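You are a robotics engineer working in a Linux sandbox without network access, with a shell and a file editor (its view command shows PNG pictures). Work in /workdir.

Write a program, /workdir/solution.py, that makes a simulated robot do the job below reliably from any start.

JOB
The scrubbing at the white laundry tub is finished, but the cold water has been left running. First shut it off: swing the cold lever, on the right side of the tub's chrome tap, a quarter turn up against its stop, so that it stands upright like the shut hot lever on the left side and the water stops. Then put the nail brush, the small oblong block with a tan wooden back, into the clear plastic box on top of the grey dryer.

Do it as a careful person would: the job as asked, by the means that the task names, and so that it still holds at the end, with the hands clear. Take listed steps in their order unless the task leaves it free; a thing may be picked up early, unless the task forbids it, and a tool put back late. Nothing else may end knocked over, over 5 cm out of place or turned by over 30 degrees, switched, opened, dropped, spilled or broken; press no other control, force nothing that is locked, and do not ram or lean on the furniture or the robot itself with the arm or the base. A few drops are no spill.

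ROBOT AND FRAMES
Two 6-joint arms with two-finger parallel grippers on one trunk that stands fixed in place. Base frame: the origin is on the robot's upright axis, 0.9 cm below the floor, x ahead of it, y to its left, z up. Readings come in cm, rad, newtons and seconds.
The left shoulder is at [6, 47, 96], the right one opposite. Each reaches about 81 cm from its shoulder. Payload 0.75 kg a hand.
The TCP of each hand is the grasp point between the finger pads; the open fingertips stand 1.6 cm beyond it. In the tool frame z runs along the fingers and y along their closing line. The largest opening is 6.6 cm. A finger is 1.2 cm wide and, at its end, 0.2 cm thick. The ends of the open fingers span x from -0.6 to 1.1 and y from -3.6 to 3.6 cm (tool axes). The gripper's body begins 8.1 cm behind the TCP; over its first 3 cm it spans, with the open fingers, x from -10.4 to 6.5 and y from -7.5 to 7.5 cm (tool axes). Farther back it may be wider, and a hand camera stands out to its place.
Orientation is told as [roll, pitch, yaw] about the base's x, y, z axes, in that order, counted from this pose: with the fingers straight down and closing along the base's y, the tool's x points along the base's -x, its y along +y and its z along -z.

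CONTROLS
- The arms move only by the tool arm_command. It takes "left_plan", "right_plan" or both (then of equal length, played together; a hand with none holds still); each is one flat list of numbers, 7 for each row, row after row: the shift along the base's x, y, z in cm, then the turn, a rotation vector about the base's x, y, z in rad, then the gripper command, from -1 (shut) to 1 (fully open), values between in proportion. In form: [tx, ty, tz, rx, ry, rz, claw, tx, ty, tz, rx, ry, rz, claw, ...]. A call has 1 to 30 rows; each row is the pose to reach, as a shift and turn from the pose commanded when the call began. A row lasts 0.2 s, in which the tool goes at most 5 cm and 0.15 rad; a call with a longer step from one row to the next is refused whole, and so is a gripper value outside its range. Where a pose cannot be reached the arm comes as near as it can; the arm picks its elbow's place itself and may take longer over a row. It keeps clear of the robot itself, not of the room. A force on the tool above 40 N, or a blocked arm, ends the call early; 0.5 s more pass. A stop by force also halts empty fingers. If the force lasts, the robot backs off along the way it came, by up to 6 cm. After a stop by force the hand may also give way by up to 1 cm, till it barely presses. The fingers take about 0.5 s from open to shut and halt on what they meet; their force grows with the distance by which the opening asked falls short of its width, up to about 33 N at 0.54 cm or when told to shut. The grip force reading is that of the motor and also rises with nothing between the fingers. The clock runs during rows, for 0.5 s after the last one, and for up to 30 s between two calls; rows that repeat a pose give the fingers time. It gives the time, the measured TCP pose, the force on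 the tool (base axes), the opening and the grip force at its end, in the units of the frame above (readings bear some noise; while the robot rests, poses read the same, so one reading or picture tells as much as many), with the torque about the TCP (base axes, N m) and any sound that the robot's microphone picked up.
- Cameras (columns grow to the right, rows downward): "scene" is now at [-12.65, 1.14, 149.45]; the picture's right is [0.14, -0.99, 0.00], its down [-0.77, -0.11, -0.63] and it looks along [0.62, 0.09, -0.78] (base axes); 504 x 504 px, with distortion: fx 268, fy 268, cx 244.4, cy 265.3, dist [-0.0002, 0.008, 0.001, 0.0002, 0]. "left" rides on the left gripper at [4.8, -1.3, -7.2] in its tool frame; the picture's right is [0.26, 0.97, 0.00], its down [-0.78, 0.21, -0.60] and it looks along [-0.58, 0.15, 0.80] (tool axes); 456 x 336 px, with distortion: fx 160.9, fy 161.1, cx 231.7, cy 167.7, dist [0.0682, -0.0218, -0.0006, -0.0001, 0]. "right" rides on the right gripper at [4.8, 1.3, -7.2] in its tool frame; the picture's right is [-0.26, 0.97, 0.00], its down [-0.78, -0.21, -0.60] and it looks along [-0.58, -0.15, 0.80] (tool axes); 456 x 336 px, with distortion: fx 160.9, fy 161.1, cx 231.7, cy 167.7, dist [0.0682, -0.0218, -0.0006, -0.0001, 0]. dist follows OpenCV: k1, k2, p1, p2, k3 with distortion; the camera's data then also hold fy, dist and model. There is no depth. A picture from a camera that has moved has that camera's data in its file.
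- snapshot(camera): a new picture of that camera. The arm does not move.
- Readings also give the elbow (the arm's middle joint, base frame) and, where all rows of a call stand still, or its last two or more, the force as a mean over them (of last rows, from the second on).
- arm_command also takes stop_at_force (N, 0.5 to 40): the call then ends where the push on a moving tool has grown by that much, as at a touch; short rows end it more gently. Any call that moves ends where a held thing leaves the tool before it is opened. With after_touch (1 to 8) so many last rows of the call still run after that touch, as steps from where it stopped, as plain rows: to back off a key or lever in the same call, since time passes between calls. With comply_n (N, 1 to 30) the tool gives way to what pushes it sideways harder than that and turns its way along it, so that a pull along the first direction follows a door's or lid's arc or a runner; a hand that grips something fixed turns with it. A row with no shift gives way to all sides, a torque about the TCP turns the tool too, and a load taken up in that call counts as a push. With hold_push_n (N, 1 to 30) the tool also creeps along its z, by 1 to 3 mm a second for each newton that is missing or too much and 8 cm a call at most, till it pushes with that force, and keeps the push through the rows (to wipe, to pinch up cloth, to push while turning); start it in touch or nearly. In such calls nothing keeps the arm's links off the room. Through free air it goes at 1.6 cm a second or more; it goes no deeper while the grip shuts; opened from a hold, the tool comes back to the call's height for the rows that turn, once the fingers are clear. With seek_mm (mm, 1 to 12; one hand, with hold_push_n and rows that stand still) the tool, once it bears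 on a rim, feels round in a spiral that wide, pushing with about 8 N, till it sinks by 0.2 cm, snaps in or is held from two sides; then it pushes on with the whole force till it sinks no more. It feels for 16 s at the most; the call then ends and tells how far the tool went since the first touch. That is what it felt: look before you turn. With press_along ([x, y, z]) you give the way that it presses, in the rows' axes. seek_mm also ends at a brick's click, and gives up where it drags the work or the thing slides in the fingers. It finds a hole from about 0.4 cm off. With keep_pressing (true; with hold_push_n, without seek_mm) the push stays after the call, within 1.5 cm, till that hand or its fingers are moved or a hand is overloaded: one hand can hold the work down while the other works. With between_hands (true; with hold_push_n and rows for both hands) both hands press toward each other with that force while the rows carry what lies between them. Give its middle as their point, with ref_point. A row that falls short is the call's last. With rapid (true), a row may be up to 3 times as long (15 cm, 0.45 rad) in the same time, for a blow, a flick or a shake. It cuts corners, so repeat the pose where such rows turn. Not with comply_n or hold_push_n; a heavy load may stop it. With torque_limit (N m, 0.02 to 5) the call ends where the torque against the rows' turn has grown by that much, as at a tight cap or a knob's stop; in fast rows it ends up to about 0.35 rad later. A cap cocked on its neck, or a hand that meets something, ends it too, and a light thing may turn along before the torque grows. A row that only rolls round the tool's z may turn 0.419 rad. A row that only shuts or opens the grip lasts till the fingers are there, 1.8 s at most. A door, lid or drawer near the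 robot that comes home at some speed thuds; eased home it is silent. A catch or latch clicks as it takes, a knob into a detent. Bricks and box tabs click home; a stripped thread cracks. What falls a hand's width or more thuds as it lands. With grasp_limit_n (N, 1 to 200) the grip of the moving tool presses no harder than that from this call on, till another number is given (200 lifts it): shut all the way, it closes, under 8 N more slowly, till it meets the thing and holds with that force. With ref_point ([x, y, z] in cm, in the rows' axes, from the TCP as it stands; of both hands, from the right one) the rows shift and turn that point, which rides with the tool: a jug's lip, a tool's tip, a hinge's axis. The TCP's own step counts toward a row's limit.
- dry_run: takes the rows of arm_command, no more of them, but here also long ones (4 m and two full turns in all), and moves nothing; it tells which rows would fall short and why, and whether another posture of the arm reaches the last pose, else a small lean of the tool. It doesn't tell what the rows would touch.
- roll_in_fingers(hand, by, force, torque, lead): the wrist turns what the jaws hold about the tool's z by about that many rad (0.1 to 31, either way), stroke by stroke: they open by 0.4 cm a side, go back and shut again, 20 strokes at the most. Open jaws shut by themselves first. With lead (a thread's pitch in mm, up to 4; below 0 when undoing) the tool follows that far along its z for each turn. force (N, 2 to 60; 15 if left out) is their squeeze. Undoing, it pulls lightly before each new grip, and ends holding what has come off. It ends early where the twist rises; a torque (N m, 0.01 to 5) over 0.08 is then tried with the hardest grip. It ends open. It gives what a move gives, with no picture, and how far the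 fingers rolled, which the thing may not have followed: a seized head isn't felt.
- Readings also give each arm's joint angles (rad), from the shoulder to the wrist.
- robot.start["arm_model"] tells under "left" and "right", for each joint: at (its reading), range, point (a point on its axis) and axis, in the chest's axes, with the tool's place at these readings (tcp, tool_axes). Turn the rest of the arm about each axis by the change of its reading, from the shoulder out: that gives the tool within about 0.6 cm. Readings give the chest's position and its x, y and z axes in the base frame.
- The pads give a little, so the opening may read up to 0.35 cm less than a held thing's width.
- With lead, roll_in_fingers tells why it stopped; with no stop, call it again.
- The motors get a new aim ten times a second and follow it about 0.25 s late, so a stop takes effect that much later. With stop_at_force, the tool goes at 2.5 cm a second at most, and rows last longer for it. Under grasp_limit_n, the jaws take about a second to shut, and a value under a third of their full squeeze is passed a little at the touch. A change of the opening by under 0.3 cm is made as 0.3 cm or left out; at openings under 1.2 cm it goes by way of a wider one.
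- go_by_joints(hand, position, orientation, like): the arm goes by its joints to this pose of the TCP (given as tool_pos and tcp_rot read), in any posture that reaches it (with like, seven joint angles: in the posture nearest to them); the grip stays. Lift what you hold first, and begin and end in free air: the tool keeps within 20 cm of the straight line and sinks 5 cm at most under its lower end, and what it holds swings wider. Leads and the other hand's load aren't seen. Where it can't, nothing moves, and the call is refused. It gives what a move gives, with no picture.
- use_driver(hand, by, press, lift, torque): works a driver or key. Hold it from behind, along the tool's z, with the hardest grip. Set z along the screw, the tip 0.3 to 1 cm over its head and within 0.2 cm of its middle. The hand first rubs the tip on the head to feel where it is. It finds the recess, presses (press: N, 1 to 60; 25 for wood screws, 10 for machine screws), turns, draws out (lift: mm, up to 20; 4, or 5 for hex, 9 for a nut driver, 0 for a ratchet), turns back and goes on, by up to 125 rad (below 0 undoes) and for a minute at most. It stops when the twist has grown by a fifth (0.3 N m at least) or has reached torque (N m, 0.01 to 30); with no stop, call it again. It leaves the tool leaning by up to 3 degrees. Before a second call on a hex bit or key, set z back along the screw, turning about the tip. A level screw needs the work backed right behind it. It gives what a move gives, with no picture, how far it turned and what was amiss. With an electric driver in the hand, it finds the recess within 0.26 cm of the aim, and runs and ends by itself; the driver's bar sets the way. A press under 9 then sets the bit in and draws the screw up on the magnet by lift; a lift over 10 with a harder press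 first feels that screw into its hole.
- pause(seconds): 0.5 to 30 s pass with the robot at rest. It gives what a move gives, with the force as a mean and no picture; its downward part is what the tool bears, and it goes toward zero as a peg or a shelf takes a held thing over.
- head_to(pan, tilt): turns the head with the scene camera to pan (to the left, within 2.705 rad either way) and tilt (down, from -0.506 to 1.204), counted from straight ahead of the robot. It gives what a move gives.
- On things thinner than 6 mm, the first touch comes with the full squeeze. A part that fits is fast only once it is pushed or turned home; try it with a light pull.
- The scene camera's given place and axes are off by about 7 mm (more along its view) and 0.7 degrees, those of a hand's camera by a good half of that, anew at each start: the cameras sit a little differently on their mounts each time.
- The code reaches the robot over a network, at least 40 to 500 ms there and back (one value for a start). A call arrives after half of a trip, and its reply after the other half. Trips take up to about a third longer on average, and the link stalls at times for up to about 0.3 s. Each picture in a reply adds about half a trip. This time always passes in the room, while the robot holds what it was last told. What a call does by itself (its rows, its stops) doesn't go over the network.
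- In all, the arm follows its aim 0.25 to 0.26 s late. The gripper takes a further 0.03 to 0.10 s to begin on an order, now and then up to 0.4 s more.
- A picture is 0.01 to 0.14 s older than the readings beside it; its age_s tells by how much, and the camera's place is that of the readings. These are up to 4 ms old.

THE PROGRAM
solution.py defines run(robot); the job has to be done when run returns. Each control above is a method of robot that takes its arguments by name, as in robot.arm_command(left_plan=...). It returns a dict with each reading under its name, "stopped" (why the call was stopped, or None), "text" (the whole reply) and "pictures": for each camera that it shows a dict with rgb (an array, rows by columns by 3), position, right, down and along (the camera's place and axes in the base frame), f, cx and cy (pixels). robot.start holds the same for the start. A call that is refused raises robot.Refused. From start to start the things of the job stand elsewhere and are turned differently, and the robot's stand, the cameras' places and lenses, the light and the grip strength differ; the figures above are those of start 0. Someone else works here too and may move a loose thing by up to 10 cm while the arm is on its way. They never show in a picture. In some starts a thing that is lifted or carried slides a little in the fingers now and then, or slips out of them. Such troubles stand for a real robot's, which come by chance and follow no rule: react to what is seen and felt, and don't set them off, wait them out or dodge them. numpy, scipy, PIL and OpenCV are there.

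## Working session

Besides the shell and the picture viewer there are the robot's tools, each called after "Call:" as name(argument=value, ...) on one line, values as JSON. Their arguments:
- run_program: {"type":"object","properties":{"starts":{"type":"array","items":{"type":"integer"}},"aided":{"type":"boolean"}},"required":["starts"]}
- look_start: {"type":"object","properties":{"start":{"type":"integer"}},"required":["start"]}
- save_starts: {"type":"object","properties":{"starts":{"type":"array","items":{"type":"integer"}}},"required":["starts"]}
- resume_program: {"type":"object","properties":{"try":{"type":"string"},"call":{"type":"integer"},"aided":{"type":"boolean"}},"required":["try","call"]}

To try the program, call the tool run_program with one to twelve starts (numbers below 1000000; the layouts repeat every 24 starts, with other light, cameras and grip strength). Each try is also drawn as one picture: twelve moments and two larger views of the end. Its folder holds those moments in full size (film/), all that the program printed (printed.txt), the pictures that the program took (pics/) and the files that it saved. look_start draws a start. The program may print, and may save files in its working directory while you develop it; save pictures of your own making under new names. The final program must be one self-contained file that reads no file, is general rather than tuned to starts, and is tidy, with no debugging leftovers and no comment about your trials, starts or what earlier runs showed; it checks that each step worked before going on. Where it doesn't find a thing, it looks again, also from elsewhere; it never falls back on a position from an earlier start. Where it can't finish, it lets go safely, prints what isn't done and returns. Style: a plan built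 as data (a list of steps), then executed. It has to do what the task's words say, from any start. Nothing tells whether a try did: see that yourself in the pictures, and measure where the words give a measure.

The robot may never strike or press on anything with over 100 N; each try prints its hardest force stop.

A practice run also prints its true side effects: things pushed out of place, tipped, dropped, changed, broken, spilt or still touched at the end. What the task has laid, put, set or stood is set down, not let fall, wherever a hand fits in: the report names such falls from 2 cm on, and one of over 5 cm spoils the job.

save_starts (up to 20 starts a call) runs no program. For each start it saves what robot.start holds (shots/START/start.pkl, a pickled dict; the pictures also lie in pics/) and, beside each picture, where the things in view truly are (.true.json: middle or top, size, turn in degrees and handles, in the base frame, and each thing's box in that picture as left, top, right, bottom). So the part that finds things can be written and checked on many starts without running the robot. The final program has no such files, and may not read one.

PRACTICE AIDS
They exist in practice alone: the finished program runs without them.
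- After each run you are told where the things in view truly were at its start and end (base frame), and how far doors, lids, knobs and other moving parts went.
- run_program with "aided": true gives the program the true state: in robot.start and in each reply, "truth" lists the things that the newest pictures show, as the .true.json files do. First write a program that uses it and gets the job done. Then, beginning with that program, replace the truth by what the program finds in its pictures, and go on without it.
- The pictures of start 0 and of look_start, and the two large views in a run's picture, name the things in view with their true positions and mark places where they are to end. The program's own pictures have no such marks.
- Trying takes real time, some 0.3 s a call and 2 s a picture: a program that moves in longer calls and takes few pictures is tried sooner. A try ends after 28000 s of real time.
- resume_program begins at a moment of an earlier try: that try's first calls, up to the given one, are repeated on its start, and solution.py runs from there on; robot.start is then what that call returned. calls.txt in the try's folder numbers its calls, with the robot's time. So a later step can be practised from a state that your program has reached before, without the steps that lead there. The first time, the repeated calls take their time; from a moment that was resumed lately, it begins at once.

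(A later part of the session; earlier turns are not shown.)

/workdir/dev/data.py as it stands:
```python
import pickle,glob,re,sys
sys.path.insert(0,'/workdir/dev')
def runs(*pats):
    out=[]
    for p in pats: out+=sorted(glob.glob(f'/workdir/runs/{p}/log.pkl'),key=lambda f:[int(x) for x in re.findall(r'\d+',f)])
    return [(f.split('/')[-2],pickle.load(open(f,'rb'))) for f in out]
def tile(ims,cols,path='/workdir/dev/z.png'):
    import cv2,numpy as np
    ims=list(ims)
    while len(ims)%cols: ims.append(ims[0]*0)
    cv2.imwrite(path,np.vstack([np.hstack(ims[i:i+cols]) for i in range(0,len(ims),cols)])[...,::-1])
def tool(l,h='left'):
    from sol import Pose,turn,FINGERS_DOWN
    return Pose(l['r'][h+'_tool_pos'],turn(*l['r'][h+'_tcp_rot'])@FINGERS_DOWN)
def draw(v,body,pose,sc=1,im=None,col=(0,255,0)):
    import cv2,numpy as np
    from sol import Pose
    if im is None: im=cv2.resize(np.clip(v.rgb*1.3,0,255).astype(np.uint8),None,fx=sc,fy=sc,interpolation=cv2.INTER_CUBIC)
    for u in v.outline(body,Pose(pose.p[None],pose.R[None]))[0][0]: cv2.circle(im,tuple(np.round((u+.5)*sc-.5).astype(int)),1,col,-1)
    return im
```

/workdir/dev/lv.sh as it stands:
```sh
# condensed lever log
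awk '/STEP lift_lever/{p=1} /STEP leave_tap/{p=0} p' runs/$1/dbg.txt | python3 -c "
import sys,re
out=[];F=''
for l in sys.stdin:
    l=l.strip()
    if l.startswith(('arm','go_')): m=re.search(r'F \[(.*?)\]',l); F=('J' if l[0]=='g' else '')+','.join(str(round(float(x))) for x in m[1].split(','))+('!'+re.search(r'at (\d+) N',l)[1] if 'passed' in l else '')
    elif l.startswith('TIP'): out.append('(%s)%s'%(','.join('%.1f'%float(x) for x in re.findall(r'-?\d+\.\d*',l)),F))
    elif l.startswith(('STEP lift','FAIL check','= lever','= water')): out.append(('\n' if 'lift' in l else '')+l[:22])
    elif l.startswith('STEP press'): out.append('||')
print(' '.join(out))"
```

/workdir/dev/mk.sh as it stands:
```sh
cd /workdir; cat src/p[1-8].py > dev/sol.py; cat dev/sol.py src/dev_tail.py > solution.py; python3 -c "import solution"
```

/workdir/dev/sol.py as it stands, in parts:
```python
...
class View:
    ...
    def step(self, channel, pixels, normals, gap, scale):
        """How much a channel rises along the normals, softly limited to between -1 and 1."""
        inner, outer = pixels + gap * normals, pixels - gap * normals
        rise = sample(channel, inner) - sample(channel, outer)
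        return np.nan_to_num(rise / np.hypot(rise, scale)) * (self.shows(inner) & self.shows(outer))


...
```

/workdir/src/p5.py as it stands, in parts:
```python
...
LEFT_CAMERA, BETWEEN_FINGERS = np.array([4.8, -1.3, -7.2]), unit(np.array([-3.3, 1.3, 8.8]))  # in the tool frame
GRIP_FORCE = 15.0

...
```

Call:
run_program(starts=[34,49,55,47,36,37], aided=true)

```text
start 34: the program ran to its end; ended at 200 s after 96 calls; force stops 2, the hardest at 58 N; side effects: none; picture: runs/017_start34/film.png
truly, at the start (base frame, cm): cold tap middle [76.2, -33.7, 91.3], turned to 85.0 degrees (shut 0.0, open 85.0); nail brush middle [38.8, 22.3, 86.8], turned 52.0 degrees; food tub middle [70.1, 16.3, 88.1], turned -175.0 degrees; tap spout middle [70.6, -27.2, 113.1], turned to 0.0 degrees (shut 0.0, open 60.0); hot tap middle [78.5, -21.0, 93.1], turned to 0.0 degrees (shut 0.0, open 85.0)
truly, at the end (base frame, cm): cold tap middle [78.3, -33.7, 93.1], turned to -0.0 degrees (shut 0.0, open 85.0); nail brush middle [69.7, 17.2, 87.2], turned 130.0 degrees; food tub middle [69.9, 16.3, 88.1], turned -174.0 degrees; tumble dryer water tank middle [32.4, 57.4, 76.9], slid to 0.0 (shut 0.0, open 20.0); tap spout middle [70.6, -27.2, 113.1], turned to -0.0 degrees (shut 0.0, open 60.0); tumble dryer program dial middle [23.8, 39.3, 77.7], turned to 0.0 degrees (shut 0.0, open 315.0)
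truly, parts that move: cold tap turns from 0 (shut) to 85 (open) degrees: 85 at the start, -0 to 85 on the way, -0 at the end; tap spout turns from 0 (shut) to 60 (open) degrees: 0 at the start, 0 to 0 on the way, -0 at the end; hot tap turns from 0 (shut) to 85 (open) degrees: 0 at the start, 0 to 0 on the way, 0 at the end; tumble dryer water tank slides from 0 (shut) to 200 (open) mm: 0 at the start, 0 to 0 on the way, 0 at the end; tumble dryer program dial turns from 0 (shut) to 315 (open) degrees: 0 at the start, 0 to 0 on the way, 0 at the end
Done: the cold water is off and the nail brush lies in the box.

start 49: the program ran to its end; ended at 460 s after 242 calls; force stops 1, the hardest at 69 N; side effects: none; picture: runs/017_start49/film.png
truly, at the start (base frame, cm): cold tap middle [75.2, -32.0, 90.9], turned to 85.0 degrees (shut 0.0, open 85.0); nail brush middle [50.5, 22.6, 86.4], turned 113.0 degrees; food tub middle [74.8, 20.2, 87.7], turned -136.0 degrees
truly, at the end (base frame, cm): cold tap middle [77.3, -32.2, 92.8], turned to -0.0 degrees (shut 0.0, open 85.0); nail brush middle [77.1, 30.4, 86.8], turned 161.0 degrees; food tub middle [76.5, 29.8, 87.7], turned -136.0 degrees; tumble dryer water tank middle [38.2, 62.0, 76.6], slid to 0.0 (shut 0.0, open 20.0); tumble dryer program dial middle [28.3, 44.5, 77.4], turned to 0.0 degrees (shut 0.0, open 315.0); tap spout middle [70.1, -25.2, 112.7], turned to -0.0 degrees (shut 0.0, open 60.0)
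truly, parts that move: cold tap turns from 0 (shut) to 85 (open) degrees: 85 at the start, -0 to 85 on the way, -0 at the end; tumble dryer water tank slides from 0 (shut) to 200 (open) mm: 0 at the start, 0 to 0 on the way, 0 at the end; tumble dryer program dial turns from 0 (shut) to 315 (open) degrees: 0 at the start, 0 to 0 on the way, 0 at the end; tap spout turns from 0 (shut) to 60 (open) degrees: 0 at the start, 0 to 0 on the way, -0 at the end; hot tap turns from 0 (shut) to 85 (open) degrees: 0 at the start, 0 to 0 on the way, 0 at the end
measure_box: the box is not where it was seen
check_brush: the brush does not lie in the box
lift_brush: stopped in row 8 (left hand): the held thing left the tool; the commanded pose is now the measured one
check_brush: the brush does not lie in the box
lift_brush: stopped in row 8 (left hand): the held thing left the tool; the commanded pose is now the measured one
check_brush: the brush does not lie in the box
lift_brush: stopped in row 16 (left hand): the held thing left the tool; the commanded pose is now the measured one
check_brush: the brush does not lie in the box
lift_brush: stopped in row 7 (left hand): the held thing left the tool; the commanded pose is now the measured one
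check_brush: the brush does not lie in the box
Done: the cold water is off and the nail brush lies in the box.

start 55: the program ran to its end; ended at 253 s after 131 calls; force stops 6, the hardest at 60 N; side effects: none; picture: runs/017_start55/film.png
truly, at the start (base frame, cm): cold tap middle [74.4, -35.6, 92.0], turned to 85.0 degrees (shut 0.0, open 85.0); nail brush middle [38.5, 13.7, 87.5], turned 144.0 degrees; food tub middle [67.0, 13.6, 88.8], turned 119.0 degrees
truly, at the end (base frame, cm): cold tap middle [76.4, -35.8, 93.9], turned to -0.0 degrees (shut 0.0, open 85.0); nail brush middle [66.5, 13.1, 87.9], turned 175.0 degrees; food tub middle [67.2, 13.5, 88.8], turned 121.0 degrees; tap spout middle [69.4, -28.7, 113.8], turned to -0.0 degrees (shut 0.0, open 60.0); tumble dryer water tank middle [38.7, 58.9, 77.6], slid to 0.0 (shut 0.0, open 20.0); tumble dryer program dial middle [28.5, 41.6, 78.4], turned to 0.0 degrees (shut 0.0, open 315.0)
truly, parts that move: cold tap turns from 0 (shut) to 85 (open) degrees: 85 at the start, -0 to 85 on the way, -0 at the end; tumble dryer water tank slides from 0 (shut) to 200 (open) mm: 0 at the start, 0 to 0 on the way, 0 at the end; tumble dryer program dial turns from 0 (shut) to 315 (open) degrees: 0 at the start, 0 to 0 on the way, 0 at the end; tap spout turns from 0 (shut) to 60 (open) degrees: 0 at the start, 0 to 0 on the way, -0 at the end; hot tap turns from 0 (shut) to 85 (open) degrees: 0 at the start, 0 to 0 on the way, 0 at the end
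pick_brush: the brush is not where it was seen
check_brush: the brush does not lie in the box
Done: the cold water is off and the nail brush lies in the box.

start 47: the program ran to its end; ended at 216 s after 92 calls; force stops 2, the hardest at 51 N; side effects: none; picture: runs/017_start47/film.png
truly, at the start (base frame, cm): cold tap middle [78.0, -32.8, 91.1], turned to 85.0 degrees (shut 0.0, open 85.0); nail brush middle [46.7, 25.9, 86.5], turned -164.0 degrees; food tub middle [75.0, 22.2, 87.8], turned 78.0 degrees
truly, at the end (base frame, cm): cold tap middle [80.0, -33.0, 92.9], turned to -0.0 degrees (shut 0.0, open 85.0); nail brush middle [74.6, 22.4, 86.9], turned 154.0 degrees; food tub middle [74.9, 22.8, 87.8], turned 74.0 degrees; tumble dryer water tank middle [41.6, 61.5, 76.7], slid to 0.0 (shut 0.0, open 20.0); tumble dryer program dial middle [31.5, 44.1, 77.5], turned to 0.0 degrees (shut 0.0, open 315.0); tap spout middle [72.9, -25.9, 112.9], turned to 0.0 degrees (shut 0.0, open 60.0)
truly, parts that move: cold tap turns from 0 (shut) to 85 (open) degrees: 85 at the start, -0 to 85 on the way, -0 at the end; tumble dryer water tank slides from 0 (shut) to 200 (open) mm: 0 at the start, 0 to 0 on the way, 0 at the end; tumble dryer program dial turns from 0 (shut) to 315 (open) degrees: 0 at the start, 0 to 0 on the way, 0 at the end; tap spout turns from 0 (shut) to 60 (open) degrees: 0 at the start, 0 to 0 on the way, 0 at the end; hot tap turns from 0 (shut) to 85 (open) degrees: 0 at the start, 0 to 0 on the way, 0 at the end
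Done: the cold water is off and the nail brush lies in the box.

start 36: the program ran to its end; ended at 318 s after 183 calls; force stops 1, the hardest at 64 N; side effects: none; picture: runs/017_start36/film.png
truly, at the start (base frame, cm): cold tap middle [72.8, -27.3, 91.7], turned to 85.0 degrees (shut 0.0, open 85.0); nail brush middle [46.0, 38.5, 87.1], turned -16.0 degrees; food tub middle [61.5, 26.2, 88.4], turned -126.0 degrees
truly, at the end (base frame, cm): cold tap middle [74.8, -27.5, 93.5], turned to -0.0 degrees (shut 0.0, open 85.0); nail brush middle [61.5, 26.1, 87.5], turned -38.0 degrees; food tub middle [61.5, 26.2, 88.4], turned -126.0 degrees; tumble dryer water tank middle [33.7, 65.9, 77.3], slid to 0.0 (shut 0.0, open 20.0); tumble dryer program dial middle [24.1, 48.2, 78.1], turned to 0.0 degrees (shut 0.0, open 315.0); tap spout middle [67.5, -20.6, 113.5], turned to -0.0 degrees (shut 0.0, open 60.0)
truly, parts that move: cold tap turns from 0 (shut) to 85 (open) degrees: 85 at the start, -0 to 85 on the way, -0 at the end; tumble dryer water tank slides from 0 (shut) to 200 (open) mm: 0 at the start, 0 to 0 on the way, 0 at the end; tumble dryer program dial turns from 0 (shut) to 315 (open) degrees: 0 at the start, 0 to 0 on the way, 0 at the end; tap spout turns from 0 (shut) to 60 (open) degrees: 0 at the start, 0 to 0 on the way, -0 at the end; hot tap turns from 0 (shut) to 85 (open) degrees: 0 at the start, 0 to 0 on the way, 0 at the end
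lift_brush: stopped in row 5 (left hand): the held thing left the tool; the commanded pose is now the measured one
check_brush: the brush does not lie in the box
lift_brush: stopped in row 7 (left hand): the held thing left the tool; the commanded pose is now the measured one
check_brush: the brush does not lie in the box
lift_brush: stopped in row 7 (left hand): the held thing left the tool; the commanded pose is now the measured one
check_brush: the brush does not lie in the box
Done: the cold water is off and the nail brush lies in the box.

start 37: the program ran to its end; ended at 162 s after 86 calls; force stops 1, the hardest at 62 N; side effects: none; picture: runs/017_start37/film.png
truly, at the start (base frame, cm): cold tap middle [73.9, -25.1, 90.4], turned to 85.0 degrees (shut 0.0, open 85.0); nail brush middle [28.4, 37.1, 85.9], turned -5.0 degrees; food tub middle [49.9, 30.5, 87.2], turned -129.0 degrees; clothes peg middle [35.3, 42.3, 84.6], turned -92.0 degrees
truly, at the end (base frame, cm): cold tap middle [75.9, -25.2, 92.2], turned to -0.0 degrees (shut 0.0, open 85.0); nail brush middle [49.9, 30.6, 86.3], turned -38.0 degrees; food tub middle [49.9, 30.5, 87.2], turned -129.0 degrees; tumble dryer water tank middle [30.6, 66.2, 76.0], slid to 0.0 (shut 0.0, open 20.0); clothes peg middle [35.3, 42.3, 84.6], turned -92.0 degrees; tumble dryer program dial middle [21.9, 48.1, 76.8], turned to 0.0 degrees (shut 0.0, open 315.0)
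truly, parts that move: cold tap turns from 0 (shut) to 85 (open) degrees: 85 at the start, -0 to 85 on the way, -0 at the end; tumble dryer water tank slides from 0 (shut) to 200 (open) mm: 0 at the start, 0 to 0 on the way, 0 at the end; tumble dryer program dial turns from 0 (shut) to 315 (open) degrees: 0 at the start, 0 to 0 on the way, 0 at the end; tap spout turns from 0 (shut) to 60 (open) degrees: 0 at the start, 0 to 0 on the way, 0 at the end; hot tap turns from 0 (shut) to 85 (open) degrees: 0 at the start, 0 to 0 on the way, 0 at the end; tumble dryer power button slides from 0 (shut) to 2 (open) mm: -0 at the start, -0 to -0 on the way, -0 at the end; tumble dryer start button slides from 0 (shut) to 2 (open) mm: -0 at the start, -0 to -0 on the way, -0 at the end; tumble dryer door turns from 0 (shut) to 130 (open) degrees: 0 at the start, 0 to 0 on the way, 0 at the end
Done: the cold water is off and the nail brush lies in the box.
```

```bash
cd /workdir && for s in 49 36; do grep -E "held thing|find_in_hand|plan_grip" runs/017_start$s/dbg.txt | cut -c1-100; done; cd dev; python3 -c "
from data import *
for n,L in runs('017_start49','017_start36','017_start55'):
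  last=None; print(n)
  for l in L:
    t=l['truth'].get('nail brush')
    if t and t!=last: print(l['tag'],t['centre'],t['yaw'],t['tilt'],l['r']['left_grasp_force'],l['r']['left_opening'],end='; '); last=t"
```

```text
= plan_grip 3.14 0.50 0
= plan_grip 3.14 0.50 0
= plan_grip 3.14 0.35 0
   arm l 8 t 125.0 [50.19 22.13 97.15] F [-4.1, 1.7, -2.4] op 0.0 STOP stopped in row 8 (left hand):
FAIL lift_brush stopped in row 8 (left hand): the held thing left the tool; the commanded pose is no
= plan_grip 3.14 0.50 0
= plan_grip 3.14 0.35 0
   arm l 8 t 170.2 [49.24 22.61 96.82] F [-7.8, 3.5, -4.5] op 1.56 STOP stopped in row 8 (left hand)
FAIL lift_brush stopped in row 8 (left hand): the held thing left the tool; the commanded pose is no
= plan_grip 3.14 0.50 0
= plan_grip 3.14 0.35 0
   arm l 17 t 245.3 [56.68 21.47 96.3 ] F [14.3, -5.2, 6.0] op 0.15 STOP stopped in row 16 (left han
FAIL lift_brush stopped in row 16 (left hand): the held thing left the tool; the commanded pose is n
= plan_grip 3.14 0.50 0
= plan_grip 3.14 0.35 0
   arm l 8 t 295.4 [55.76 21.67 95.98] F [5.8, -2.1, -0.2] op 1.16 STOP stopped in row 7 (left hand)
FAIL lift_brush stopped in row 7 (left hand): the held thing left the tool; the commanded pose is no
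= plan_grip 3.14 0.50 0
= plan_grip 3.14 0.35 0
= find_in_hand <[ 0.98 -0.02  1.25] [  0. -20. 180.]> 0.58
= find_in_hand <[1.09 0.08 1.42] [ -0. -17. 179.]> 0.53
= find_in_hand <[1.1 0.  1.5] [  0. -21. 179.]> 0.56
= plan_grip 3.14 0.20 0
= plan_grip 3.14 0.20 0
   arm l 8 t 107.6 [45.96 38.19 93.63] F [1.5, -0.6, 0.5] op 1.02 STOP stopped in row 5 (left hand):
FAIL lift_brush stopped in row 5 (left hand): the held thing left the tool; the commanded pose is no
= plan_grip 3.14 0.20 0
= plan_grip 3.14 0.20 0
   arm l 8 t 157.8 [46.05 38.17 96.22] F [-2.2, -0.9, -0.1] op 1.15 STOP stopped in row 7 (left hand
FAIL lift_brush stopped in row 7 (left hand): the held thing left the tool; the commanded pose is no
= plan_grip 3.14 0.20 0
= plan_grip 3.14 0.20 0
   arm l 8 t 210.4 [46.54 37.13 96.31] F [-4.4, 0.4, -1.8] op 0.78 STOP stopped in row 7 (left hand)
FAIL lift_brush stopped in row 7 (left hand): the held thing left the tool; the commanded pose is no
= plan_grip 0.00 0.35 0
= plan_grip 0.00 0.20 0
= find_in_hand <[ 0.22  0.13 -0.11] [-180.  -10.  180.]> 0.70
= find_in_hand <[ 0.15  0.13 -0.29] [180.  -8. 180.]> 0.70
= find_in_hand <[ 0.17  0.1  -0.24] [180.  -7. 180.]> 0.73
017_start49
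get_ready [50.5, 22.6, 86.4] 113.0 0 0.2 6.59; locate_things [49.6, 23.0, 86.4] 92.0 0 0.0 6.55; locate_things [56.6, 22.0, 86.4] 108.0 180 0.1 6.57; locate_things [55.4, 22.1, 86.4] 118.0 180 0.0 6.57; locate_things [55.8, 21.9, 86.4] 120.0 180 0.0 6.57; lift_brush [55.7, 22.1, 95.5] 120.0 180 12.8 3.53; lower_into_box [76.1, 30.6, 95.9] 155.0 150 12.7 3.53; lower_into_box [76.5, 30.2, 91.4] 155.0 150 12.7 3.53; locate_things [77.1, 30.4, 86.8] 161.0 180 0.1 6.59; 017_start36
get_ready [46.0, 38.5, 87.1] -16.0 0 0.0 6.6; locate_things [46.1, 38.5, 87.1] -16.0 0 0.0 6.58; locate_things [46.5, 37.1, 87.1] 1.0 0 0.0 6.6; locate_things [46.4, 36.8, 87.1] -28.0 0 0.1 6.6; lift_brush [46.5, 36.5, 96.8] -29.0 1 12.4 3.42; lower_into_box [61.3, 25.7, 95.3] -37.0 8 13.2 3.3; lower_into_box [61.5, 26.0, 90.8] -36.0 8 12.6 3.3; locate_things [61.5, 26.1, 87.5] -38.0 0 0.0 6.6; 017_start55
get_ready [38.5, 13.7, 87.5] 144.0 0 0.0 6.59; pick_brush [43.1, 16.9, 87.5] 144.0 0 0.0 6.59; locate_things [44.4, 17.8, 87.5] 145.0 0 0.0 6.59; lift_brush [44.7, 18.2, 96.3] 146.0 1 15.5 3.52; lower_into_box [64.6, 14.3, 95.8] 178.0 14 16.0 3.52; lower_into_box [64.6, 14.3, 95.7] 178.0 14 16.0 3.52; lower_into_box [65.8, 13.3, 91.4] 177.0 14 15.1 3.52; locate_things [66.5, 13.1, 87.9] 175.0 0 0.0 6.59; 
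```

```bash
cd /workdir && sed -i 's/^GRIP_FORCE = 15.0/GRIP_FORCE = 200.0/' src/p5.py && sh dev/mk.sh
```

```text
(no output)
```

Call:
run_program(starts=[49,36], aided=true)

```text
start 49: the program ran to its end; ended at 177 s after 91 calls; force stops 1, the hardest at 64 N; side effects: none; picture: runs/018_start49/film.png
truly, at the start (base frame, cm): cold tap middle [75.2, -32.0, 90.9], turned to 85.0 degrees (shut 0.0, open 85.0); nail brush middle [50.5, 22.6, 86.4], turned 113.0 degrees; food tub middle [74.8, 20.2, 87.7], turned -136.0 degrees
truly, at the end (base frame, cm): cold tap middle [77.3, -32.2, 92.8], turned to -0.0 degrees (shut 0.0, open 85.0); nail brush middle [75.2, 21.2, 86.8], turned 144.0 degrees; food tub middle [74.7, 20.4, 87.7], turned -135.0 degrees; tumble dryer water tank middle [38.2, 62.0, 76.6], slid to 0.0 (shut 0.0, open 20.0); tumble dryer program dial middle [28.3, 44.5, 77.4], turned to 0.0 degrees (shut 0.0, open 315.0); tap spout middle [70.1, -25.2, 112.7], turned to -0.0 degrees (shut 0.0, open 60.0)
truly, parts that move: cold tap turns from 0 (shut) to 85 (open) degrees: 85 at the start, -0 to 85 on the way, -0 at the end; tumble dryer water tank slides from 0 (shut) to 200 (open) mm: 0 at the start, 0 to 0 on the way, 0 at the end; tumble dryer program dial turns from 0 (shut) to 315 (open) degrees: 0 at the start, 0 to 0 on the way, 0 at the end; tap spout turns from 0 (shut) to 60 (open) degrees: 0 at the start, 0 to 0 on the way, -0 at the end; hot tap turns from 0 (shut) to 85 (open) degrees: 0 at the start, 0 to 0 on the way, 0 at the end
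Done: the cold water is off and the nail brush lies in the box.

start 36: the program ran to its end; ended at 196 s after 104 calls; force stops 1, the hardest at 64 N; side effects: none; picture: runs/018_start36/film.png
truly, at the start (base frame, cm): cold tap middle [72.8, -27.3, 91.7], turned to 85.0 degrees (shut 0.0, open 85.0); nail brush middle [46.0, 38.5, 87.1], turned -16.0 degrees; food tub middle [61.5, 26.2, 88.4], turned -126.0 degrees
truly, at the end (base frame, cm): cold tap middle [74.8, -27.5, 93.5], turned to -0.0 degrees (shut 0.0, open 85.0); nail brush middle [68.6, 25.1, 87.5], turned -27.0 degrees; food tub middle [68.5, 24.8, 88.4], turned -126.0 degrees; tumble dryer water tank middle [33.7, 65.9, 77.3], slid to 0.0 (shut 0.0, open 20.0); tumble dryer program dial middle [24.1, 48.2, 78.1], turned to 0.0 degrees (shut 0.0, open 315.0); tap spout middle [67.5, -20.6, 113.5], turned to 0.0 degrees (shut 0.0, open 60.0)
truly, parts that move: cold tap turns from 0 (shut) to 85 (open) degrees: 85 at the start, -0 to 85 on the way, -0 at the end; tumble dryer water tank slides from 0 (shut) to 200 (open) mm: 0 at the start, 0 to 0 on the way, 0 at the end; tumble dryer program dial turns from 0 (shut) to 315 (open) degrees: 0 at the start, 0 to 0 on the way, 0 at the end; tap spout turns from 0 (shut) to 60 (open) degrees: 0 at the start, 0 to 0 on the way, 0 at the end; hot tap turns from 0 (shut) to 85 (open) degrees: 0 at the start, 0 to 0 on the way, 0 at the end
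measure_box: the box is not where it was seen
check_brush: the brush does not lie in the box
Done: the cold water is off and the nail brush lies in the box.
```

Call:
run_program(starts=[38,39,40,41,42,43,44,45,46,48,51,53], aided=true)

```text
start 38: the program ran to its end; ended at 191 s after 100 calls; force stops 1, the hardest at 59 N; side effects: none; picture: runs/019_start38/film.png
truly, at the start (base frame, cm): cold tap middle [73.7, -24.7, 90.4], turned to 85.0 degrees (shut 0.0, open 85.0); nail brush middle [36.6, 29.1, 85.9], turned 136.0 degrees; food tub middle [57.0, 30.9, 87.2], turned -98.0 degrees; tap spout middle [68.1, -18.2, 112.2], turned to 0.0 degrees (shut 0.0, open 60.0)
truly, at the end (base frame, cm): cold tap middle [75.7, -24.8, 92.3], turned to -0.0 degrees (shut 0.0, open 85.0); nail brush middle [50.9, 30.3, 86.3], turned 173.0 degrees; food tub middle [50.9, 30.1, 87.2], turned -98.0 degrees; tumble dryer water tank middle [30.4, 66.6, 76.0], slid to 0.0 (shut 0.0, open 20.0); tumble dryer program dial middle [21.7, 48.5, 76.8], turned to 0.0 degrees (shut 0.0, open 315.0)
truly, parts that move: cold tap turns from 0 (shut) to 85 (open) degrees: 85 at the start, -0 to 85 on the way, -0 at the end; tap spout turns from 0 (shut) to 60 (open) degrees: 0 at the start, 0 to 0 on the way, -0 at the end; tumble dryer water tank slides from 0 (shut) to 200 (open) mm: 0 at the start, 0 to 0 on the way, 0 at the end; tumble dryer program dial turns from 0 (shut) to 315 (open) degrees: 0 at the start, 0 to 0 on the way, 0 at the end; hot tap turns from 0 (shut) to 85 (open) degrees: 0 at the start, 0 to 0 on the way, 0 at the end
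measure_box: the box is not where it was seen
check_brush: the brush does not lie in the box
Done: the cold water is off and the nail brush lies in the box.

start 39: the program ran to its end; ended at 267 s after 116 calls; force stops 2, the hardest at 67 N; side effects: none; picture: runs/019_start39/film.png
truly, at the start (base frame, cm): cold tap middle [77.7, -30.8, 91.9], turned to 85.0 degrees (shut 0.0, open 85.0); nail brush middle [33.4, 34.7, 87.3], turned 80.0 degrees; food tub middle [55.5, 29.8, 88.6], turned 66.0 degrees
truly, at the end (base frame, cm): cold tap middle [79.7, -30.9, 93.7], turned to -0.0 degrees (shut 0.0, open 85.0); nail brush middle [55.5, 30.0, 87.7], turned 156.0 degrees; food tub middle [55.5, 29.8, 88.6], turned 66.0 degrees; tumble dryer water tank middle [40.2, 63.1, 77.5], slid to 0.0 (shut 0.0, open 20.0); tumble dryer program dial middle [30.4, 45.6, 78.3], turned to 0.0 degrees (shut 0.0, open 315.0); tap spout middle [72.5, -23.9, 113.7], turned to -0.0 degrees (shut 0.0, open 60.0); clothes peg middle [50.5, 46.6, 86.1], turned -95.0 degrees
truly, parts that move: cold tap turns from 0 (shut) to 85 (open) degrees: 85 at the start, -0 to 85 on the way, -0 at the end; tumble dryer water tank slides from 0 (shut) to 200 (open) mm: 0 at the start, 0 to 0 on the way, 0 at the end; tumble dryer program dial turns from 0 (shut) to 315 (open) degrees: 0 at the start, 0 to 0 on the way, 0 at the end; tap spout turns from 0 (shut) to 60 (open) degrees: 0 at the start, 0 to 0 on the way, -0 at the end; hot tap turns from 0 (shut) to 85 (open) degrees: 0 at the start, 0 to 0 on the way, 0 at the end
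pick_brush: the brush is not where it was seen
check_brush: the brush does not lie in the box
Done: the cold water is off and the nail brush lies in the box.

start 40: the program ran to its end; ended at 176 s after 90 calls; force stops 2, the hardest at 62 N; side effects: none; picture: runs/019_start40/film.png
truly, at the start (base frame, cm): cold tap middle [74.8, -32.9, 90.4], turned to 85.0 degrees (shut 0.0, open 85.0); nail brush middle [29.2, 17.2, 85.9], turned -37.0 degrees; food tub middle [57.5, 18.0, 87.2], turned -79.0 degrees; clothes peg middle [44.6, 30.7, 84.6], turned -93.0 degrees
truly, at the end (base frame, cm): cold tap middle [76.9, -33.1, 92.3], turned to -0.0 degrees (shut 0.0, open 85.0); nail brush middle [57.5, 17.2, 86.3], turned 10.0 degrees; food tub middle [57.5, 17.9, 87.2], turned -79.0 degrees; tap spout middle [69.5, -26.2, 112.2], turned to 0.0 degrees (shut 0.0, open 60.0); tumble dryer water tank middle [34.7, 59.8, 76.0], slid to 0.0 (shut 0.0, open 20.0); tumble dryer program dial middle [25.3, 42.0, 76.8], turned to 0.0 degrees (shut 0.0, open 315.0)
truly, parts that move: cold tap turns from 0 (shut) to 85 (open) degrees: 85 at the start, -0 to 85 on the way, -0 at the end; tumble dryer water tank slides from 0 (shut) to 200 (open) mm: 0 at the start, 0 to 0 on the way, 0 at the end; tumble dryer program dial turns from 0 (shut) to 315 (open) degrees: 0 at the start, 0 to 0 on the way, 0 at the end; tap spout turns from 0 (shut) to 60 (open) degrees: 0 at the start, 0 to 0 on the way, 0 at the end; hot tap turns from 0 (shut) to 85 (open) degrees: 0 at the start, 0 to 0 on the way, 0 at the end; tumble dryer start button slides from 0 (shut) to 2 (open) mm: -0 at the start, -0 to -0 on the way, -0 at the end; tumble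 dryer power button slides from 0 (shut) to 2 (open) mm: -0 at the start, -0 to -0 on the way, -0 at the end
Done: the cold water is off and the nail brush lies in the box.

start 41: the program ran to its end; ended at 273 s after 98 calls; force stops 2, the hardest at 60 N; side effects: none; picture: runs/019_start41/film.png
truly, at the start (base frame, cm): cold tap middle [79.0, -37.7, 91.2], turned to 85.0 degrees (shut 0.0, open 85.0); nail brush middle [33.1, 21.2, 86.7], turned 99.0 degrees; food tub middle [50.4, 13.5, 88.0], turned -53.0 degrees; tumble dryer start button middle [29.7, 12.2, 76.0], slid to -0.0 (shut 0.0, open 0.2); tumble dryer power button middle [30.5, 22.7, 76.0], slid to -0.0 (shut 0.0, open 0.2); clothes peg middle [44.9, 31.6, 85.4], turned -95.0 degrees
truly, at the end (base frame, cm): cold tap middle [81.0, -37.8, 93.0], turned to -0.0 degrees (shut 0.0, open 85.0); nail brush middle [50.9, 12.8, 87.1], turned 36.0 degrees; food tub middle [50.4, 13.5, 88.0], turned -53.0 degrees; tap spout middle [73.7, -30.9, 113.0], turned to -0.0 degrees (shut 0.0, open 60.0); tumble dryer water tank middle [40.6, 55.8, 76.8], slid to 0.0 (shut 0.0, open 20.0)
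truly, parts that move: cold tap turns from 0 (shut) to 85 (open) degrees: 85 at the start, -0 to 85 on the way, -0 at the end; tumble dryer start button slides from 0 (shut) to 2 (open) mm: -0 at the start, -0 to -0 on the way, -0 at the end; tumble dryer power button slides from 0 (shut) to 2 (open) mm: -0 at the start, -0 to -0 on the way, -0 at the end; tumble dryer water tank slides from 0 (shut) to 200 (open) mm: 0 at the start, 0 to 0 on the way, 0 at the end; tap spout turns from 0 (shut) to 60 (open) degrees: 0 at the start, 0 to 0 on the way, -0 at the end; hot tap turns from 0 (shut) to 85 (open) degrees: 0 at the start, 0 to 0 on the way, 0 at the end; tumble dryer program dial turns from 0 (shut) to 315 (open) degrees: 0 at the start, 0 to 0 on the way, 0 at the end
Done: the cold water is off and the nail brush lies in the box.

start 42: the program ran to its end; ended at 189 s after 89 calls; force stops 2, the hardest at 68 N; side effects: none; picture: runs/019_start42/film.png
truly, at the start (base frame, cm): cold tap middle [75.7, -29.3, 90.7], turned to 85.0 degrees (shut 0.0, open 85.0); nail brush middle [35.7, 37.5, 86.2], turned 110.0 degrees; food tub middle [57.0, 36.6, 87.5], turned -143.0 degrees
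truly, at the end (base frame, cm): cold tap middle [77.8, -29.4, 92.6], turned to -0.0 degrees (shut 0.0, open 85.0); nail brush middle [57.0, 36.7, 86.6], turned 127.0 degrees; food tub middle [57.0, 36.6, 87.5], turned -143.0 degrees; tumble dryer water tank middle [36.0, 63.7, 76.4], slid to 0.0 (shut 0.0, open 20.0); clothes peg middle [46.8, 50.2, 85.0], turned -94.0 degrees; tumble dryer program dial middle [26.6, 45.9, 77.2], turned to 0.0 degrees (shut 0.0, open 315.0); tap spout middle [70.4, -22.6, 112.5], turned to 0.0 degrees (shut 0.0, open 60.0)
truly, parts that move: cold tap turns from 0 (shut) to 85 (open) degrees: 85 at the start, -0 to 85 on the way, -0 at the end; tumble dryer water tank slides from 0 (shut) to 200 (open) mm: 0 at the start, 0 to 0 on the way, 0 at the end; tumble dryer program dial turns from 0 (shut) to 315 (open) degrees: 0 at the start, 0 to 0 on the way, 0 at the end; tap spout turns from 0 (shut) to 60 (open) degrees: 0 at the start, 0 to 0 on the way, 0 at the end; hot tap turns from 0 (shut) to 85 (open) degrees: 0 at the start, 0 to 0 on the way, 0 at the end; tumble dryer door turns from 0 (shut) to 130 (open) degrees: 0 at the start, 0 to 0 on the way, 0 at the end
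Done: the cold water is off and the nail brush lies in the box.

start 43: the program ran to its end; ended at 289 s after 110 calls; force stops 2, the hardest at 60 N; side effects: none; picture: runs/019_start43/film.png
truly, at the start (base frame, cm): cold tap middle [77.7, -27.9, 90.6], turned to 85.0 degrees (shut 0.0, open 85.0); nail brush middle [35.4, 18.0, 86.0], turned 53.0 degrees; food tub middle [63.8, 25.6, 87.3], turned 113.0 degrees
truly, at the end (base frame, cm): cold tap middle [79.7, -27.9, 92.4], turned to -0.0 degrees (shut 0.0, open 85.0); nail brush middle [54.7, 27.1, 86.4], turned -157.0 degrees; food tub middle [54.7, 27.2, 87.3], turned 112.0 degrees; tumble dryer water tank middle [33.2, 62.9, 76.2], slid to 0.0 (shut 0.0, open 20.0); tumble dryer program dial middle [24.7, 44.7, 77.0], turned to 0.0 degrees (shut 0.0, open 315.0); tap spout middle [72.0, -21.4, 112.4], turned to -0.0 degrees (shut 0.0, open 60.0)
truly, parts that move: cold tap turns from 0 (shut) to 85 (open) degrees: 85 at the start, -0 to 85 on the way, -0 at the end; tumble dryer water tank slides from 0 (shut) to 200 (open) mm: 0 at the start, 0 to 0 on the way, 0 at the end; tumble dryer program dial turns from 0 (shut) to 315 (open) degrees: 0 at the start, 0 to 0 on the way, 0 at the end; tap spout turns from 0 (shut) to 60 (open) degrees: 0 at the start, 0 to 0 on the way, -0 at the end; hot tap turns from 0 (shut) to 85 (open) degrees: 0 at the start, 0 to 0 on the way, 0 at the end
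measure_box: the box is not where it was seen
check_brush: the brush does not lie in the box
Done: the cold water is off and the nail brush lies in the box.

start 44: the program ran to its end; ended at 248 s after 119 calls; force stops 1, the hardest at 59 N; side effects: none; picture: runs/019_start44/film.png
truly, at the start (base frame, cm): cold tap middle [75.0, -32.5, 91.8], turned to 85.0 degrees (shut 0.0, open 85.0); nail brush middle [30.2, 25.0, 87.3], turned 152.0 degrees; food tub middle [46.3, 18.9, 88.6], turned -72.0 degrees; clothes peg middle [45.6, 32.4, 86.1], turned -94.0 degrees; tap spout middle [69.7, -25.7, 113.6], turned to 0.0 degrees (shut 0.0, open 60.0)
truly, at the end (base frame, cm): cold tap middle [77.0, -32.6, 93.7], turned to -0.0 degrees (shut 0.0, open 85.0); nail brush middle [46.4, 19.0, 87.7], turned -162.0 degrees; food tub middle [46.3, 18.9, 88.6], turned -72.0 degrees; tumble dryer water tank middle [35.9, 60.7, 77.5], slid to 0.0 (shut 0.0, open 20.0); tumble dryer program dial middle [26.3, 43.0, 78.3], turned to 0.0 degrees (shut 0.0, open 315.0); tap spout middle [69.7, -25.7, 113.6], turned to -0.0 degrees (shut 0.0, open 60.0)
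truly, parts that move: cold tap turns from 0 (shut) to 85 (open) degrees: 85 at the start, -0 to 85 on the way, -0 at the end; tap spout turns from 0 (shut) to 60 (open) degrees: 0 at the start, 0 to 0 on the way, -0 at the end; tumble dryer water tank slides from 0 (shut) to 200 (open) mm: 0 at the start, 0 to 0 on the way, 0 at the end; tumble dryer program dial turns from 0 (shut) to 315 (open) degrees: 0 at the start, 0 to 0 on the way, 0 at the end; hot tap turns from 0 (shut) to 85 (open) degrees: 0 at the start, 0 to 0 on the way, 0 at the end; tumble dryer start button slides from 0 (shut) to 2 (open) mm: -0 at the start, -0 to -0 on the way, -0 at the end; tumble dryer power button slides from 0 (shut) to 2 (open) mm: -0 at the start, -0 to -0 on the way, -0 at the end
pick_brush: the brush is not where it was seen
check_brush: the brush does not lie in the box
Done: the cold water is off and the nail brush lies in the box.

start 45: the program ran to its end; ended at 213 s after 89 calls; force stops 2, the hardest at 65 N; side effects: none; picture: runs/019_start45/film.png
truly, at the start (base frame, cm): cold tap middle [78.2, -36.9, 91.8], turned to 85.0 degrees (shut 0.0, open 85.0); nail brush middle [29.6, 15.4, 87.3], turned 82.0 degrees; food tub middle [47.4, 12.2, 88.6], turned 99.0 degrees; clothes peg middle [37.9, 29.0, 86.1], turned -89.0 degrees; tumble dryer program dial middle [23.5, 34.3, 78.3], turned to 0.0 degrees (shut 0.0, open 315.0)
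truly, at the end (base frame, cm): cold tap middle [80.2, -36.9, 93.7], turned to -0.0 degrees (shut 0.0, open 85.0); nail brush middle [47.3, 11.6, 87.7], turned -171.0 degrees; food tub middle [47.4, 12.2, 88.6], turned 99.0 degrees; tumble dryer water tank middle [31.5, 52.7, 77.5], slid to 0.0 (shut 0.0, open 20.0); tap spout middle [72.4, -30.6, 113.6], turned to -0.0 degrees (shut 0.0, open 60.0)
truly, parts that move: cold tap turns from 0 (shut) to 85 (open) degrees: 85 at the start, -0 to 85 on the way, -0 at the end; tumble dryer program dial turns from 0 (shut) to 315 (open) degrees: 0 at the start, 0 to 0 on the way, 0 at the end; tumble dryer water tank slides from 0 (shut) to 200 (open) mm: 0 at the start, 0 to 0 on the way, 0 at the end; tap spout turns from 0 (shut) to 60 (open) degrees: 0 at the start, 0 to 0 on the way, -0 at the end; hot tap turns from 0 (shut) to 85 (open) degrees: 0 at the start, 0 to 0 on the way, 0 at the end
Done: the cold water is off and the nail brush lies in the box.

start 46: the program ran to its end; ended at 223 s after 94 calls; force stops 1, the hardest at 64 N; side effects: none; picture: runs/019_start46/film.png
truly, at the start (base frame, cm): cold tap middle [77.9, -45.2, 91.8], turned to 85.0 degrees (shut 0.0, open 85.0); nail brush middle [31.5, 17.3, 87.3], turned 76.0 degrees; food tub middle [43.8, 5.9, 88.6], turned 177.0 degrees; tumble dryer water tank middle [33.6, 45.7, 77.4], slid to 0.0 (shut 0.0, open 20.0); clothes peg middle [49.8, 21.6, 86.0], turned -91.0 degrees; tap spout middle [72.3, -38.7, 113.6], turned to 0.0 degrees (shut 0.0, open 60.0); tumble dryer program dial middle [25.1, 27.5, 78.2], turned to 0.0 degrees (shut 0.0, open 315.0)
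truly, at the end (base frame, cm): cold tap middle [80.0, -45.2, 93.7], turned to -0.0 degrees (shut 0.0, open 85.0); nail brush middle [44.3, 5.8, 87.7], turned 88.0 degrees; food tub middle [43.8, 5.8, 88.6], turned 177.0 degrees; tap spout middle [72.3, -38.7, 113.6], turned to 0.0 degrees (shut 0.0, open 60.0); tumble dryer water tank middle [33.6, 45.7, 77.4], slid to 0.0 (shut 0.0, open 20.0); washing machine program dial middle [28.0, 92.4, 78.2], turned to 0.0 degrees (shut 0.0, open 315.0); hot tap middle [80.1, -32.5, 93.7], turned to 0.0 degrees (shut 0.0, open 85.0)
truly, parts that move: cold tap turns from 0 (shut) to 85 (open) degrees: 85 at the start, -0 to 85 on the way, -0 at the end; tumble dryer water tank slides from 0 (shut) to 200 (open) mm: 0 at the start, 0 to 0 on the way, 0 at the end; tap spout turns from 0 (shut) to 60 (open) degrees: 0 at the start, 0 to 0 on the way, 0 at the end; tumble dryer program dial turns from 0 (shut) to 315 (open) degrees: 0 at the start, 0 to 0 on the way, 0 at the end; washing machine program dial turns from 0 (shut) to 315 (open) degrees: 0 at the start, 0 to 0 on the way, 0 at the end; hot tap turns from 0 (shut) to 85 (open) degrees: 0 at the start, 0 to 0 on the way, 0 at the end; tumble dryer door turns from 0 (shut) to 130 (open) degrees: 0 at the start, 0 to 0 on the way, 0 at the end
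Done: the cold water is off and the nail brush lies in the box.

start 48: the program ran to its end; ended at 196 s after 93 calls; force stops 1, the hardest at 61 N; side effects: none; picture: runs/019_start48/film.png
truly, at the start (base frame, cm): cold tap middle [74.3, -23.5, 91.7], turned to 85.0 degrees (shut 0.0, open 85.0); nail brush middle [29.1, 23.0, 87.2], turned -131.0 degrees; food tub middle [51.6, 33.0, 88.5], turned 123.0 degrees
truly, at the end (base frame, cm): cold tap middle [76.3, -23.5, 93.5], turned to -0.0 degrees (shut 0.0, open 85.0); nail brush middle [51.7, 33.1, 87.6], turned 34.0 degrees; food tub middle [51.6, 33.0, 88.5], turned 123.0 degrees; tumble dryer water tank middle [30.1, 67.4, 77.3], slid to 0.0 (shut 0.0, open 20.0); clothes peg middle [41.4, 47.4, 85.9], turned -91.0 degrees; tumble dryer program dial middle [21.5, 49.2, 78.1], turned to 0.0 degrees (shut 0.0, open 315.0)
truly, parts that move: cold tap turns from 0 (shut) to 85 (open) degrees: 85 at the start, -0 to 85 on the way, -0 at the end; tumble dryer water tank slides from 0 (shut) to 200 (open) mm: 0 at the start, 0 to 0 on the way, 0 at the end; tumble dryer program dial turns from 0 (shut) to 315 (open) degrees: 0 at the start, 0 to 0 on the way, 0 at the end; tap spout turns from 0 (shut) to 60 (open) degrees: 0 at the start, 0 to 0 on the way, 0 at the end; hot tap turns from 0 (shut) to 85 (open) degrees: 0 at the start, 0 to 0 on the way, 0 at the end
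Done: the cold water is off and the nail brush lies in the box.

start 51: the program ran to its end; ended at 235 s after 91 calls; force stops 2, the hardest at 54 N; side effects: none; picture: runs/019_start51/film.png
truly, at the start (base frame, cm): cold tap middle [75.9, -39.9, 90.8], turned to 85.0 degrees (shut 0.0, open 85.0); nail brush middle [36.8, 36.8, 86.3], turned 175.0 degrees; food tub middle [56.0, 23.8, 87.6], turned -32.0 degrees
truly, at the end (base frame, cm): cold tap middle [77.9, -40.1, 92.7], turned to -0.0 degrees (shut 0.0, open 85.0); nail brush middle [56.3, 23.3, 86.7], turned 58.0 degrees; food tub middle [56.0, 23.8, 87.6], turned -32.0 degrees; tap spout middle [71.0, -32.9, 112.6], turned to -0.0 degrees (shut 0.0, open 60.0); tumble dryer water tank middle [41.5, 55.2, 76.5], slid to 0.0 (shut 0.0, open 20.0)
truly, parts that move: cold tap turns from 0 (shut) to 85 (open) degrees: 85 at the start, -0 to 85 on the way, -0 at the end; tumble dryer water tank slides from 0 (shut) to 200 (open) mm: 0 at the start, 0 to 0 on the way, 0 at the end; tap spout turns from 0 (shut) to 60 (open) degrees: 0 at the start, 0 to 0 on the way, -0 at the end; hot tap turns from 0 (shut) to 85 (open) degrees: 0 at the start, 0 to 0 on the way, 0 at the end; tumble dryer program dial turns from 0 (shut) to 315 (open) degrees: 0 at the start, 0 to 0 on the way, 0 at the end; tumble dryer power button slides from 0 (shut) to 2 (open) mm: -0 at the start, -0 to -0 on the way, -0 at the end; tumble dryer door turns from 0 (shut) to 130 (open) degrees: 0 at the start, 0 to 0 on the way, 0 at the end
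Done: the cold water is off and the nail brush lies in the box.

start 53: the program ran to its end; ended at 209 s after 92 calls; force stops 2, the hardest at 63 N; side effects: none; picture: runs/019_start53/film.png
truly, at the start (base frame, cm): cold tap middle [76.5, -30.6, 92.0], turned to 85.0 degrees (shut 0.0, open 85.0); nail brush middle [30.4, 27.2, 87.5], turned -16.0 degrees; food tub middle [56.9, 21.5, 88.8], turned 50.0 degrees; clothes peg middle [45.8, 33.5, 86.3], turned -93.0 degrees
truly, at the end (base frame, cm): cold tap middle [78.5, -30.7, 93.9], turned to -0.0 degrees (shut 0.0, open 85.0); nail brush middle [57.0, 21.6, 87.9], turned -40.0 degrees; food tub middle [57.0, 21.4, 88.8], turned 50.0 degrees; tumble dryer water tank middle [35.6, 61.9, 77.7], slid to 0.0 (shut 0.0, open 20.0); tumble dryer program dial middle [26.4, 44.0, 78.5], turned to 0.0 degrees (shut 0.0, open 315.0); tap spout middle [71.1, -23.9, 113.8], turned to 0.0 degrees (shut 0.0, open 60.0)
truly, parts that move: cold tap turns from 0 (shut) to 85 (open) degrees: 85 at the start, -0 to 85 on the way, -0 at the end; tumble dryer water tank slides from 0 (shut) to 200 (open) mm: 0 at the start, 0 to 0 on the way, 0 at the end; tumble dryer program dial turns from 0 (shut) to 315 (open) degrees: 0 at the start, 0 to 0 on the way, 0 at the end; tap spout turns from 0 (shut) to 60 (open) degrees: 0 at the start, 0 to 0 on the way, 0 at the end; hot tap turns from 0 (shut) to 85 (open) degrees: 0 at the start, 0 to 0 on the way, 0 at the end; tumble dryer power button slides from 0 (shut) to 2 (open) mm: -0 at the start, -0 to -0 on the way, -0 at the end; tumble dryer start button slides from 0 (shut) to 2 (open) mm: -0 at the start, -0 to -0 on the way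, -0 at the end
Done: the cold water is off and the nail brush lies in the box.
```

```bash
cd /workdir && cat > dev/mg.py <<'E'
import sys,re,glob
num=lambda s:[float(x) for x in re.findall(r'-?\d+\.\d*(?:e-?\+?\d+)?',s)]
for f in sorted(glob.glob('/workdir/runs/%s/dbg.txt'%sys.argv[1]),key=lambda f:[int(x) for x in re.findall(r'\d+',f)]):
    L=open(f).read().split('\n'); step=''; o=dict(lean=[],box=[],brush=[],hb=[],inh=[],place=[],stops=[],fol=[]); prev=''
    for l in L:
        if l.startswith('STEP'): step=l[5:]
        if l.startswith('= lever_lean'): o['lean'].append(num(l)[0])
        if l.startswith('= find_box'): o['box'].append(num(l)[-1])
        if l.startswith('= find_brush'): o['brush'].append(num(l)[-1])
        if l.startswith('= measure ') and step=='measure_box': o['hb'].append(min(num(l)[7:]))
        if l.startswith('= find_in_hand'): o['inh'].append(num(l)[-1])
        if l.startswith('= plan_placing') and step=='lower_into_box': o['place'].append(num(l)[-2:])
        if l.startswith('= follow_box True'): o['fol'].append(step[:5])
        if 'STOP' in l and step!='press_lever_home': o['stops'].append(step[:7])
    o['box']=min(o['box'],default=0); o['brush']=min(o['brush'],default=0)
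    print(f.split('/')[-2][4:],*[f'{k}{v}'.replace(' ','').replace('0.','.') for k,v in o.items() if v])
E
python3 dev/mg.py '01[789]_*'; for s in 39 42 46; do sh dev/lv.sh 019_start$s; done
```

```text
start34 lean[.03] box.53 brush.55 hb[1.09,.97,.93] inh[.64,.66,.66,.67] place[[.06,2.0],[.19,1.7]]
start36 lean[-.03] box.52 brush.64 hb[.91,.9,.73,.91,.87,.86,1.07,1.04,.97,.87,.86,.86] inh[.7,.7,.73] place[[.62,.44]] stops['lift_br','lift_br','lift_br']
start37 lean[.03] box.67 brush.58 hb[1.11,1.1,1.07] inh[.74,.75,.76] place[[.75,.1]]
start47 lean[.06] box.5 brush.62 hb[1.14,1.1,1.06] inh[.66,.65,.66] place[[.22,1.31]]
start49 lean[.0] box.53 brush.29 hb[1.18,.26,1.15,1.06,.99,1.16,1.1,1.07,1.15,1.03,.96,1.15,1.04,1.04,1.16,1.05,1.03] inh[.58,.53,.56] place[[.16,2.12]] stops['lift_br','lift_br','lift_br','lift_br']
start55 lean[.09] box.39 brush.6 hb[1.1,1.11,1.06,1.14,1.13,1.04] inh[.65,.64,.65] place[[.08,1.54]] stops['leave_d','leave_d','leave_d']
start36 lean[-.01] box.43 brush.64 hb[.91,.89,.16,.99,.86,.77] inh[.66,.66,.69] place[[.48,.42]]
start49 lean[-.01] box.49 brush.63 hb[1.18,1.01,.99] inh[.61,.57,.59] place[[.1,1.95]]
start38 lean[-.01] box.59 brush.63 hb[1.07,1.08,.02,1.03,1.03,1.02] inh[.7,.71,.73] place[[.72,.16]]
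start39 lean[.04] box.68 brush.65 hb[1.09,1.1,1.06,1.09,1.04,1.06] inh[.72,.74,.75] place[[.75,.13]]
start40 lean[.11] box.47 brush.62 hb[1.04,.98,.89] inh[.7,.71,.72] place[[.61,.37]]
start41 lean[.0] box.57 brush.64 hb[1.06,1.11,1.03] inh[.72,.73,.76] place[[.7,.18]]
start42 lean[.03] box.72 brush.63 hb[1.06,1.06,1.04] inh[.75,.76,.76] place[[.81,.09]]
start43 lean[.07] box.58 brush.61 hb[1.12,1.12,.27,1.06,1.03,.97] inh[.72,.73,.75] place[[.92,.08]]
start44 lean[.02] box.52 brush.65 hb[1.05,1.03,1.02,1.03,1.02,1.02] inh[.72,.73,.74] place[[.68,.23]]
start45 lean[-.03] box.56 brush.64 hb[1.02,.98,.92] inh[.7,.72,.74] place[[.86,.22]]
start46 lean[.03] box.68 brush.67 hb[.91,.91,.9] inh[.7,.73,.74] place[[.7,.12]]
start48 lean[.02] box.61 brush.62 hb[1.07,1.06,.99] inh[.7,.74,.74] place[[.85,.09]]
start51 lean[-.02] box.58 brush.65 hb[1.03,1.01,.99] inh[.71,.77,.78] place[[.84,.16]]
start53 lean[-.03] box.62 brush.66 hb[.88,.86,.85] inh[.71,.71,.74] place[[.65,.17]]

STEP lift_lever (-10.9,-3.2,0.3)5,0,5 (-10.0,0.6,-2.0)-17,-4,5 (-6.0,2.0,-2.4)-22,-4,5 (-5.8,1.9,-0.9)-2,-1,-15 (-5.6,1.9,0.2)-3,0,-15 (-5.1,1.9,1.3)-6,0,-12 (-4.6,1.9,2.2)-25,-4,2 (-3.9,1.9,3.1)-25,-3,3 (-3.1,1.9,3.9)-26,-4,1 (-2.3,1.9,4.5)-23,-4,4 (-1.3,2.0,5.1)-28,-3,4 || (-0.7,2.1,5.3)-28,-1,5 (-0.4,2.1,5.4)-26,2,6 (0.1,2.1,5.5)-30,3,6 (0.5,2.3,5.3)1,0,4!67 (0.5,2.4,5.3)J-4,1,2 (0.6,2.5,5.5)1,-1,1!40 = lever_lean 0.04

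STEP lift_lever (-11.0,-3.0,0.1)5,0,6 (-10.0,0.8,-1.9)-17,-4,6 (-6.1,2.0,-2.6)-24,-5,4 (-6.0,1.8,-0.8)-1,-1,-15 (-5.7,1.8,0.2)-1,-1,-15 (-5.2,1.8,1.2)-6,-1,-13 (-4.8,1.8,2.1)-20,-4,2 (-4.1,1.8,2.9)-24,-4,2 (-3.3,1.8,3.7)-26,-4,3 (-2.3,1.9,4.4)-26,-4,6 (-1.3,1.9,4.8)-26,-3,7 || (-0.9,2.0,5.0)-28,-2,5 (-0.3,2.0,5.2)-29,1,5 (0.1,2.0,5.3)-32,2,5 (0.1,2.0,5.3)6,4,2!68 (0.1,2.1,5.3)J0,2,2 (0.2,2.1,5.4)-9,-3,2!40 = lever_lean 0.03

STEP lift_lever (-11.0,-3.0,-0.1)18,-4,-8 (-9.9,0.7,-1.8)-14,0,4 (-5.9,1.8,-2.1)-20,1,4 (-5.8,1.8,-0.2)9,-3,-16 (-5.6,1.7,0.5)1,-2,-15 (-5.1,1.6,1.5)-6,-1,-13 (-4.7,1.6,2.2)-7,-2,-12 (-3.8,1.6,3.3)-1,-2,-12 (-3.1,1.5,4.0)-27,0,3 (-2.2,1.5,4.7)-28,0,4 (-1.1,1.5,5.2)-29,-1,4 || (-0.4,1.6,5.4)-29,1,4 (0.3,1.7,5.5)-30,1,5 (1.0,1.9,5.4)-30,1,6 (1.4,2.3,4.8)-21,1,5!64 (1.4,2.3,4.9)J6,0,1 (1.7,2.6,5.1)-33,2,4 = lever_lean 0.03
```

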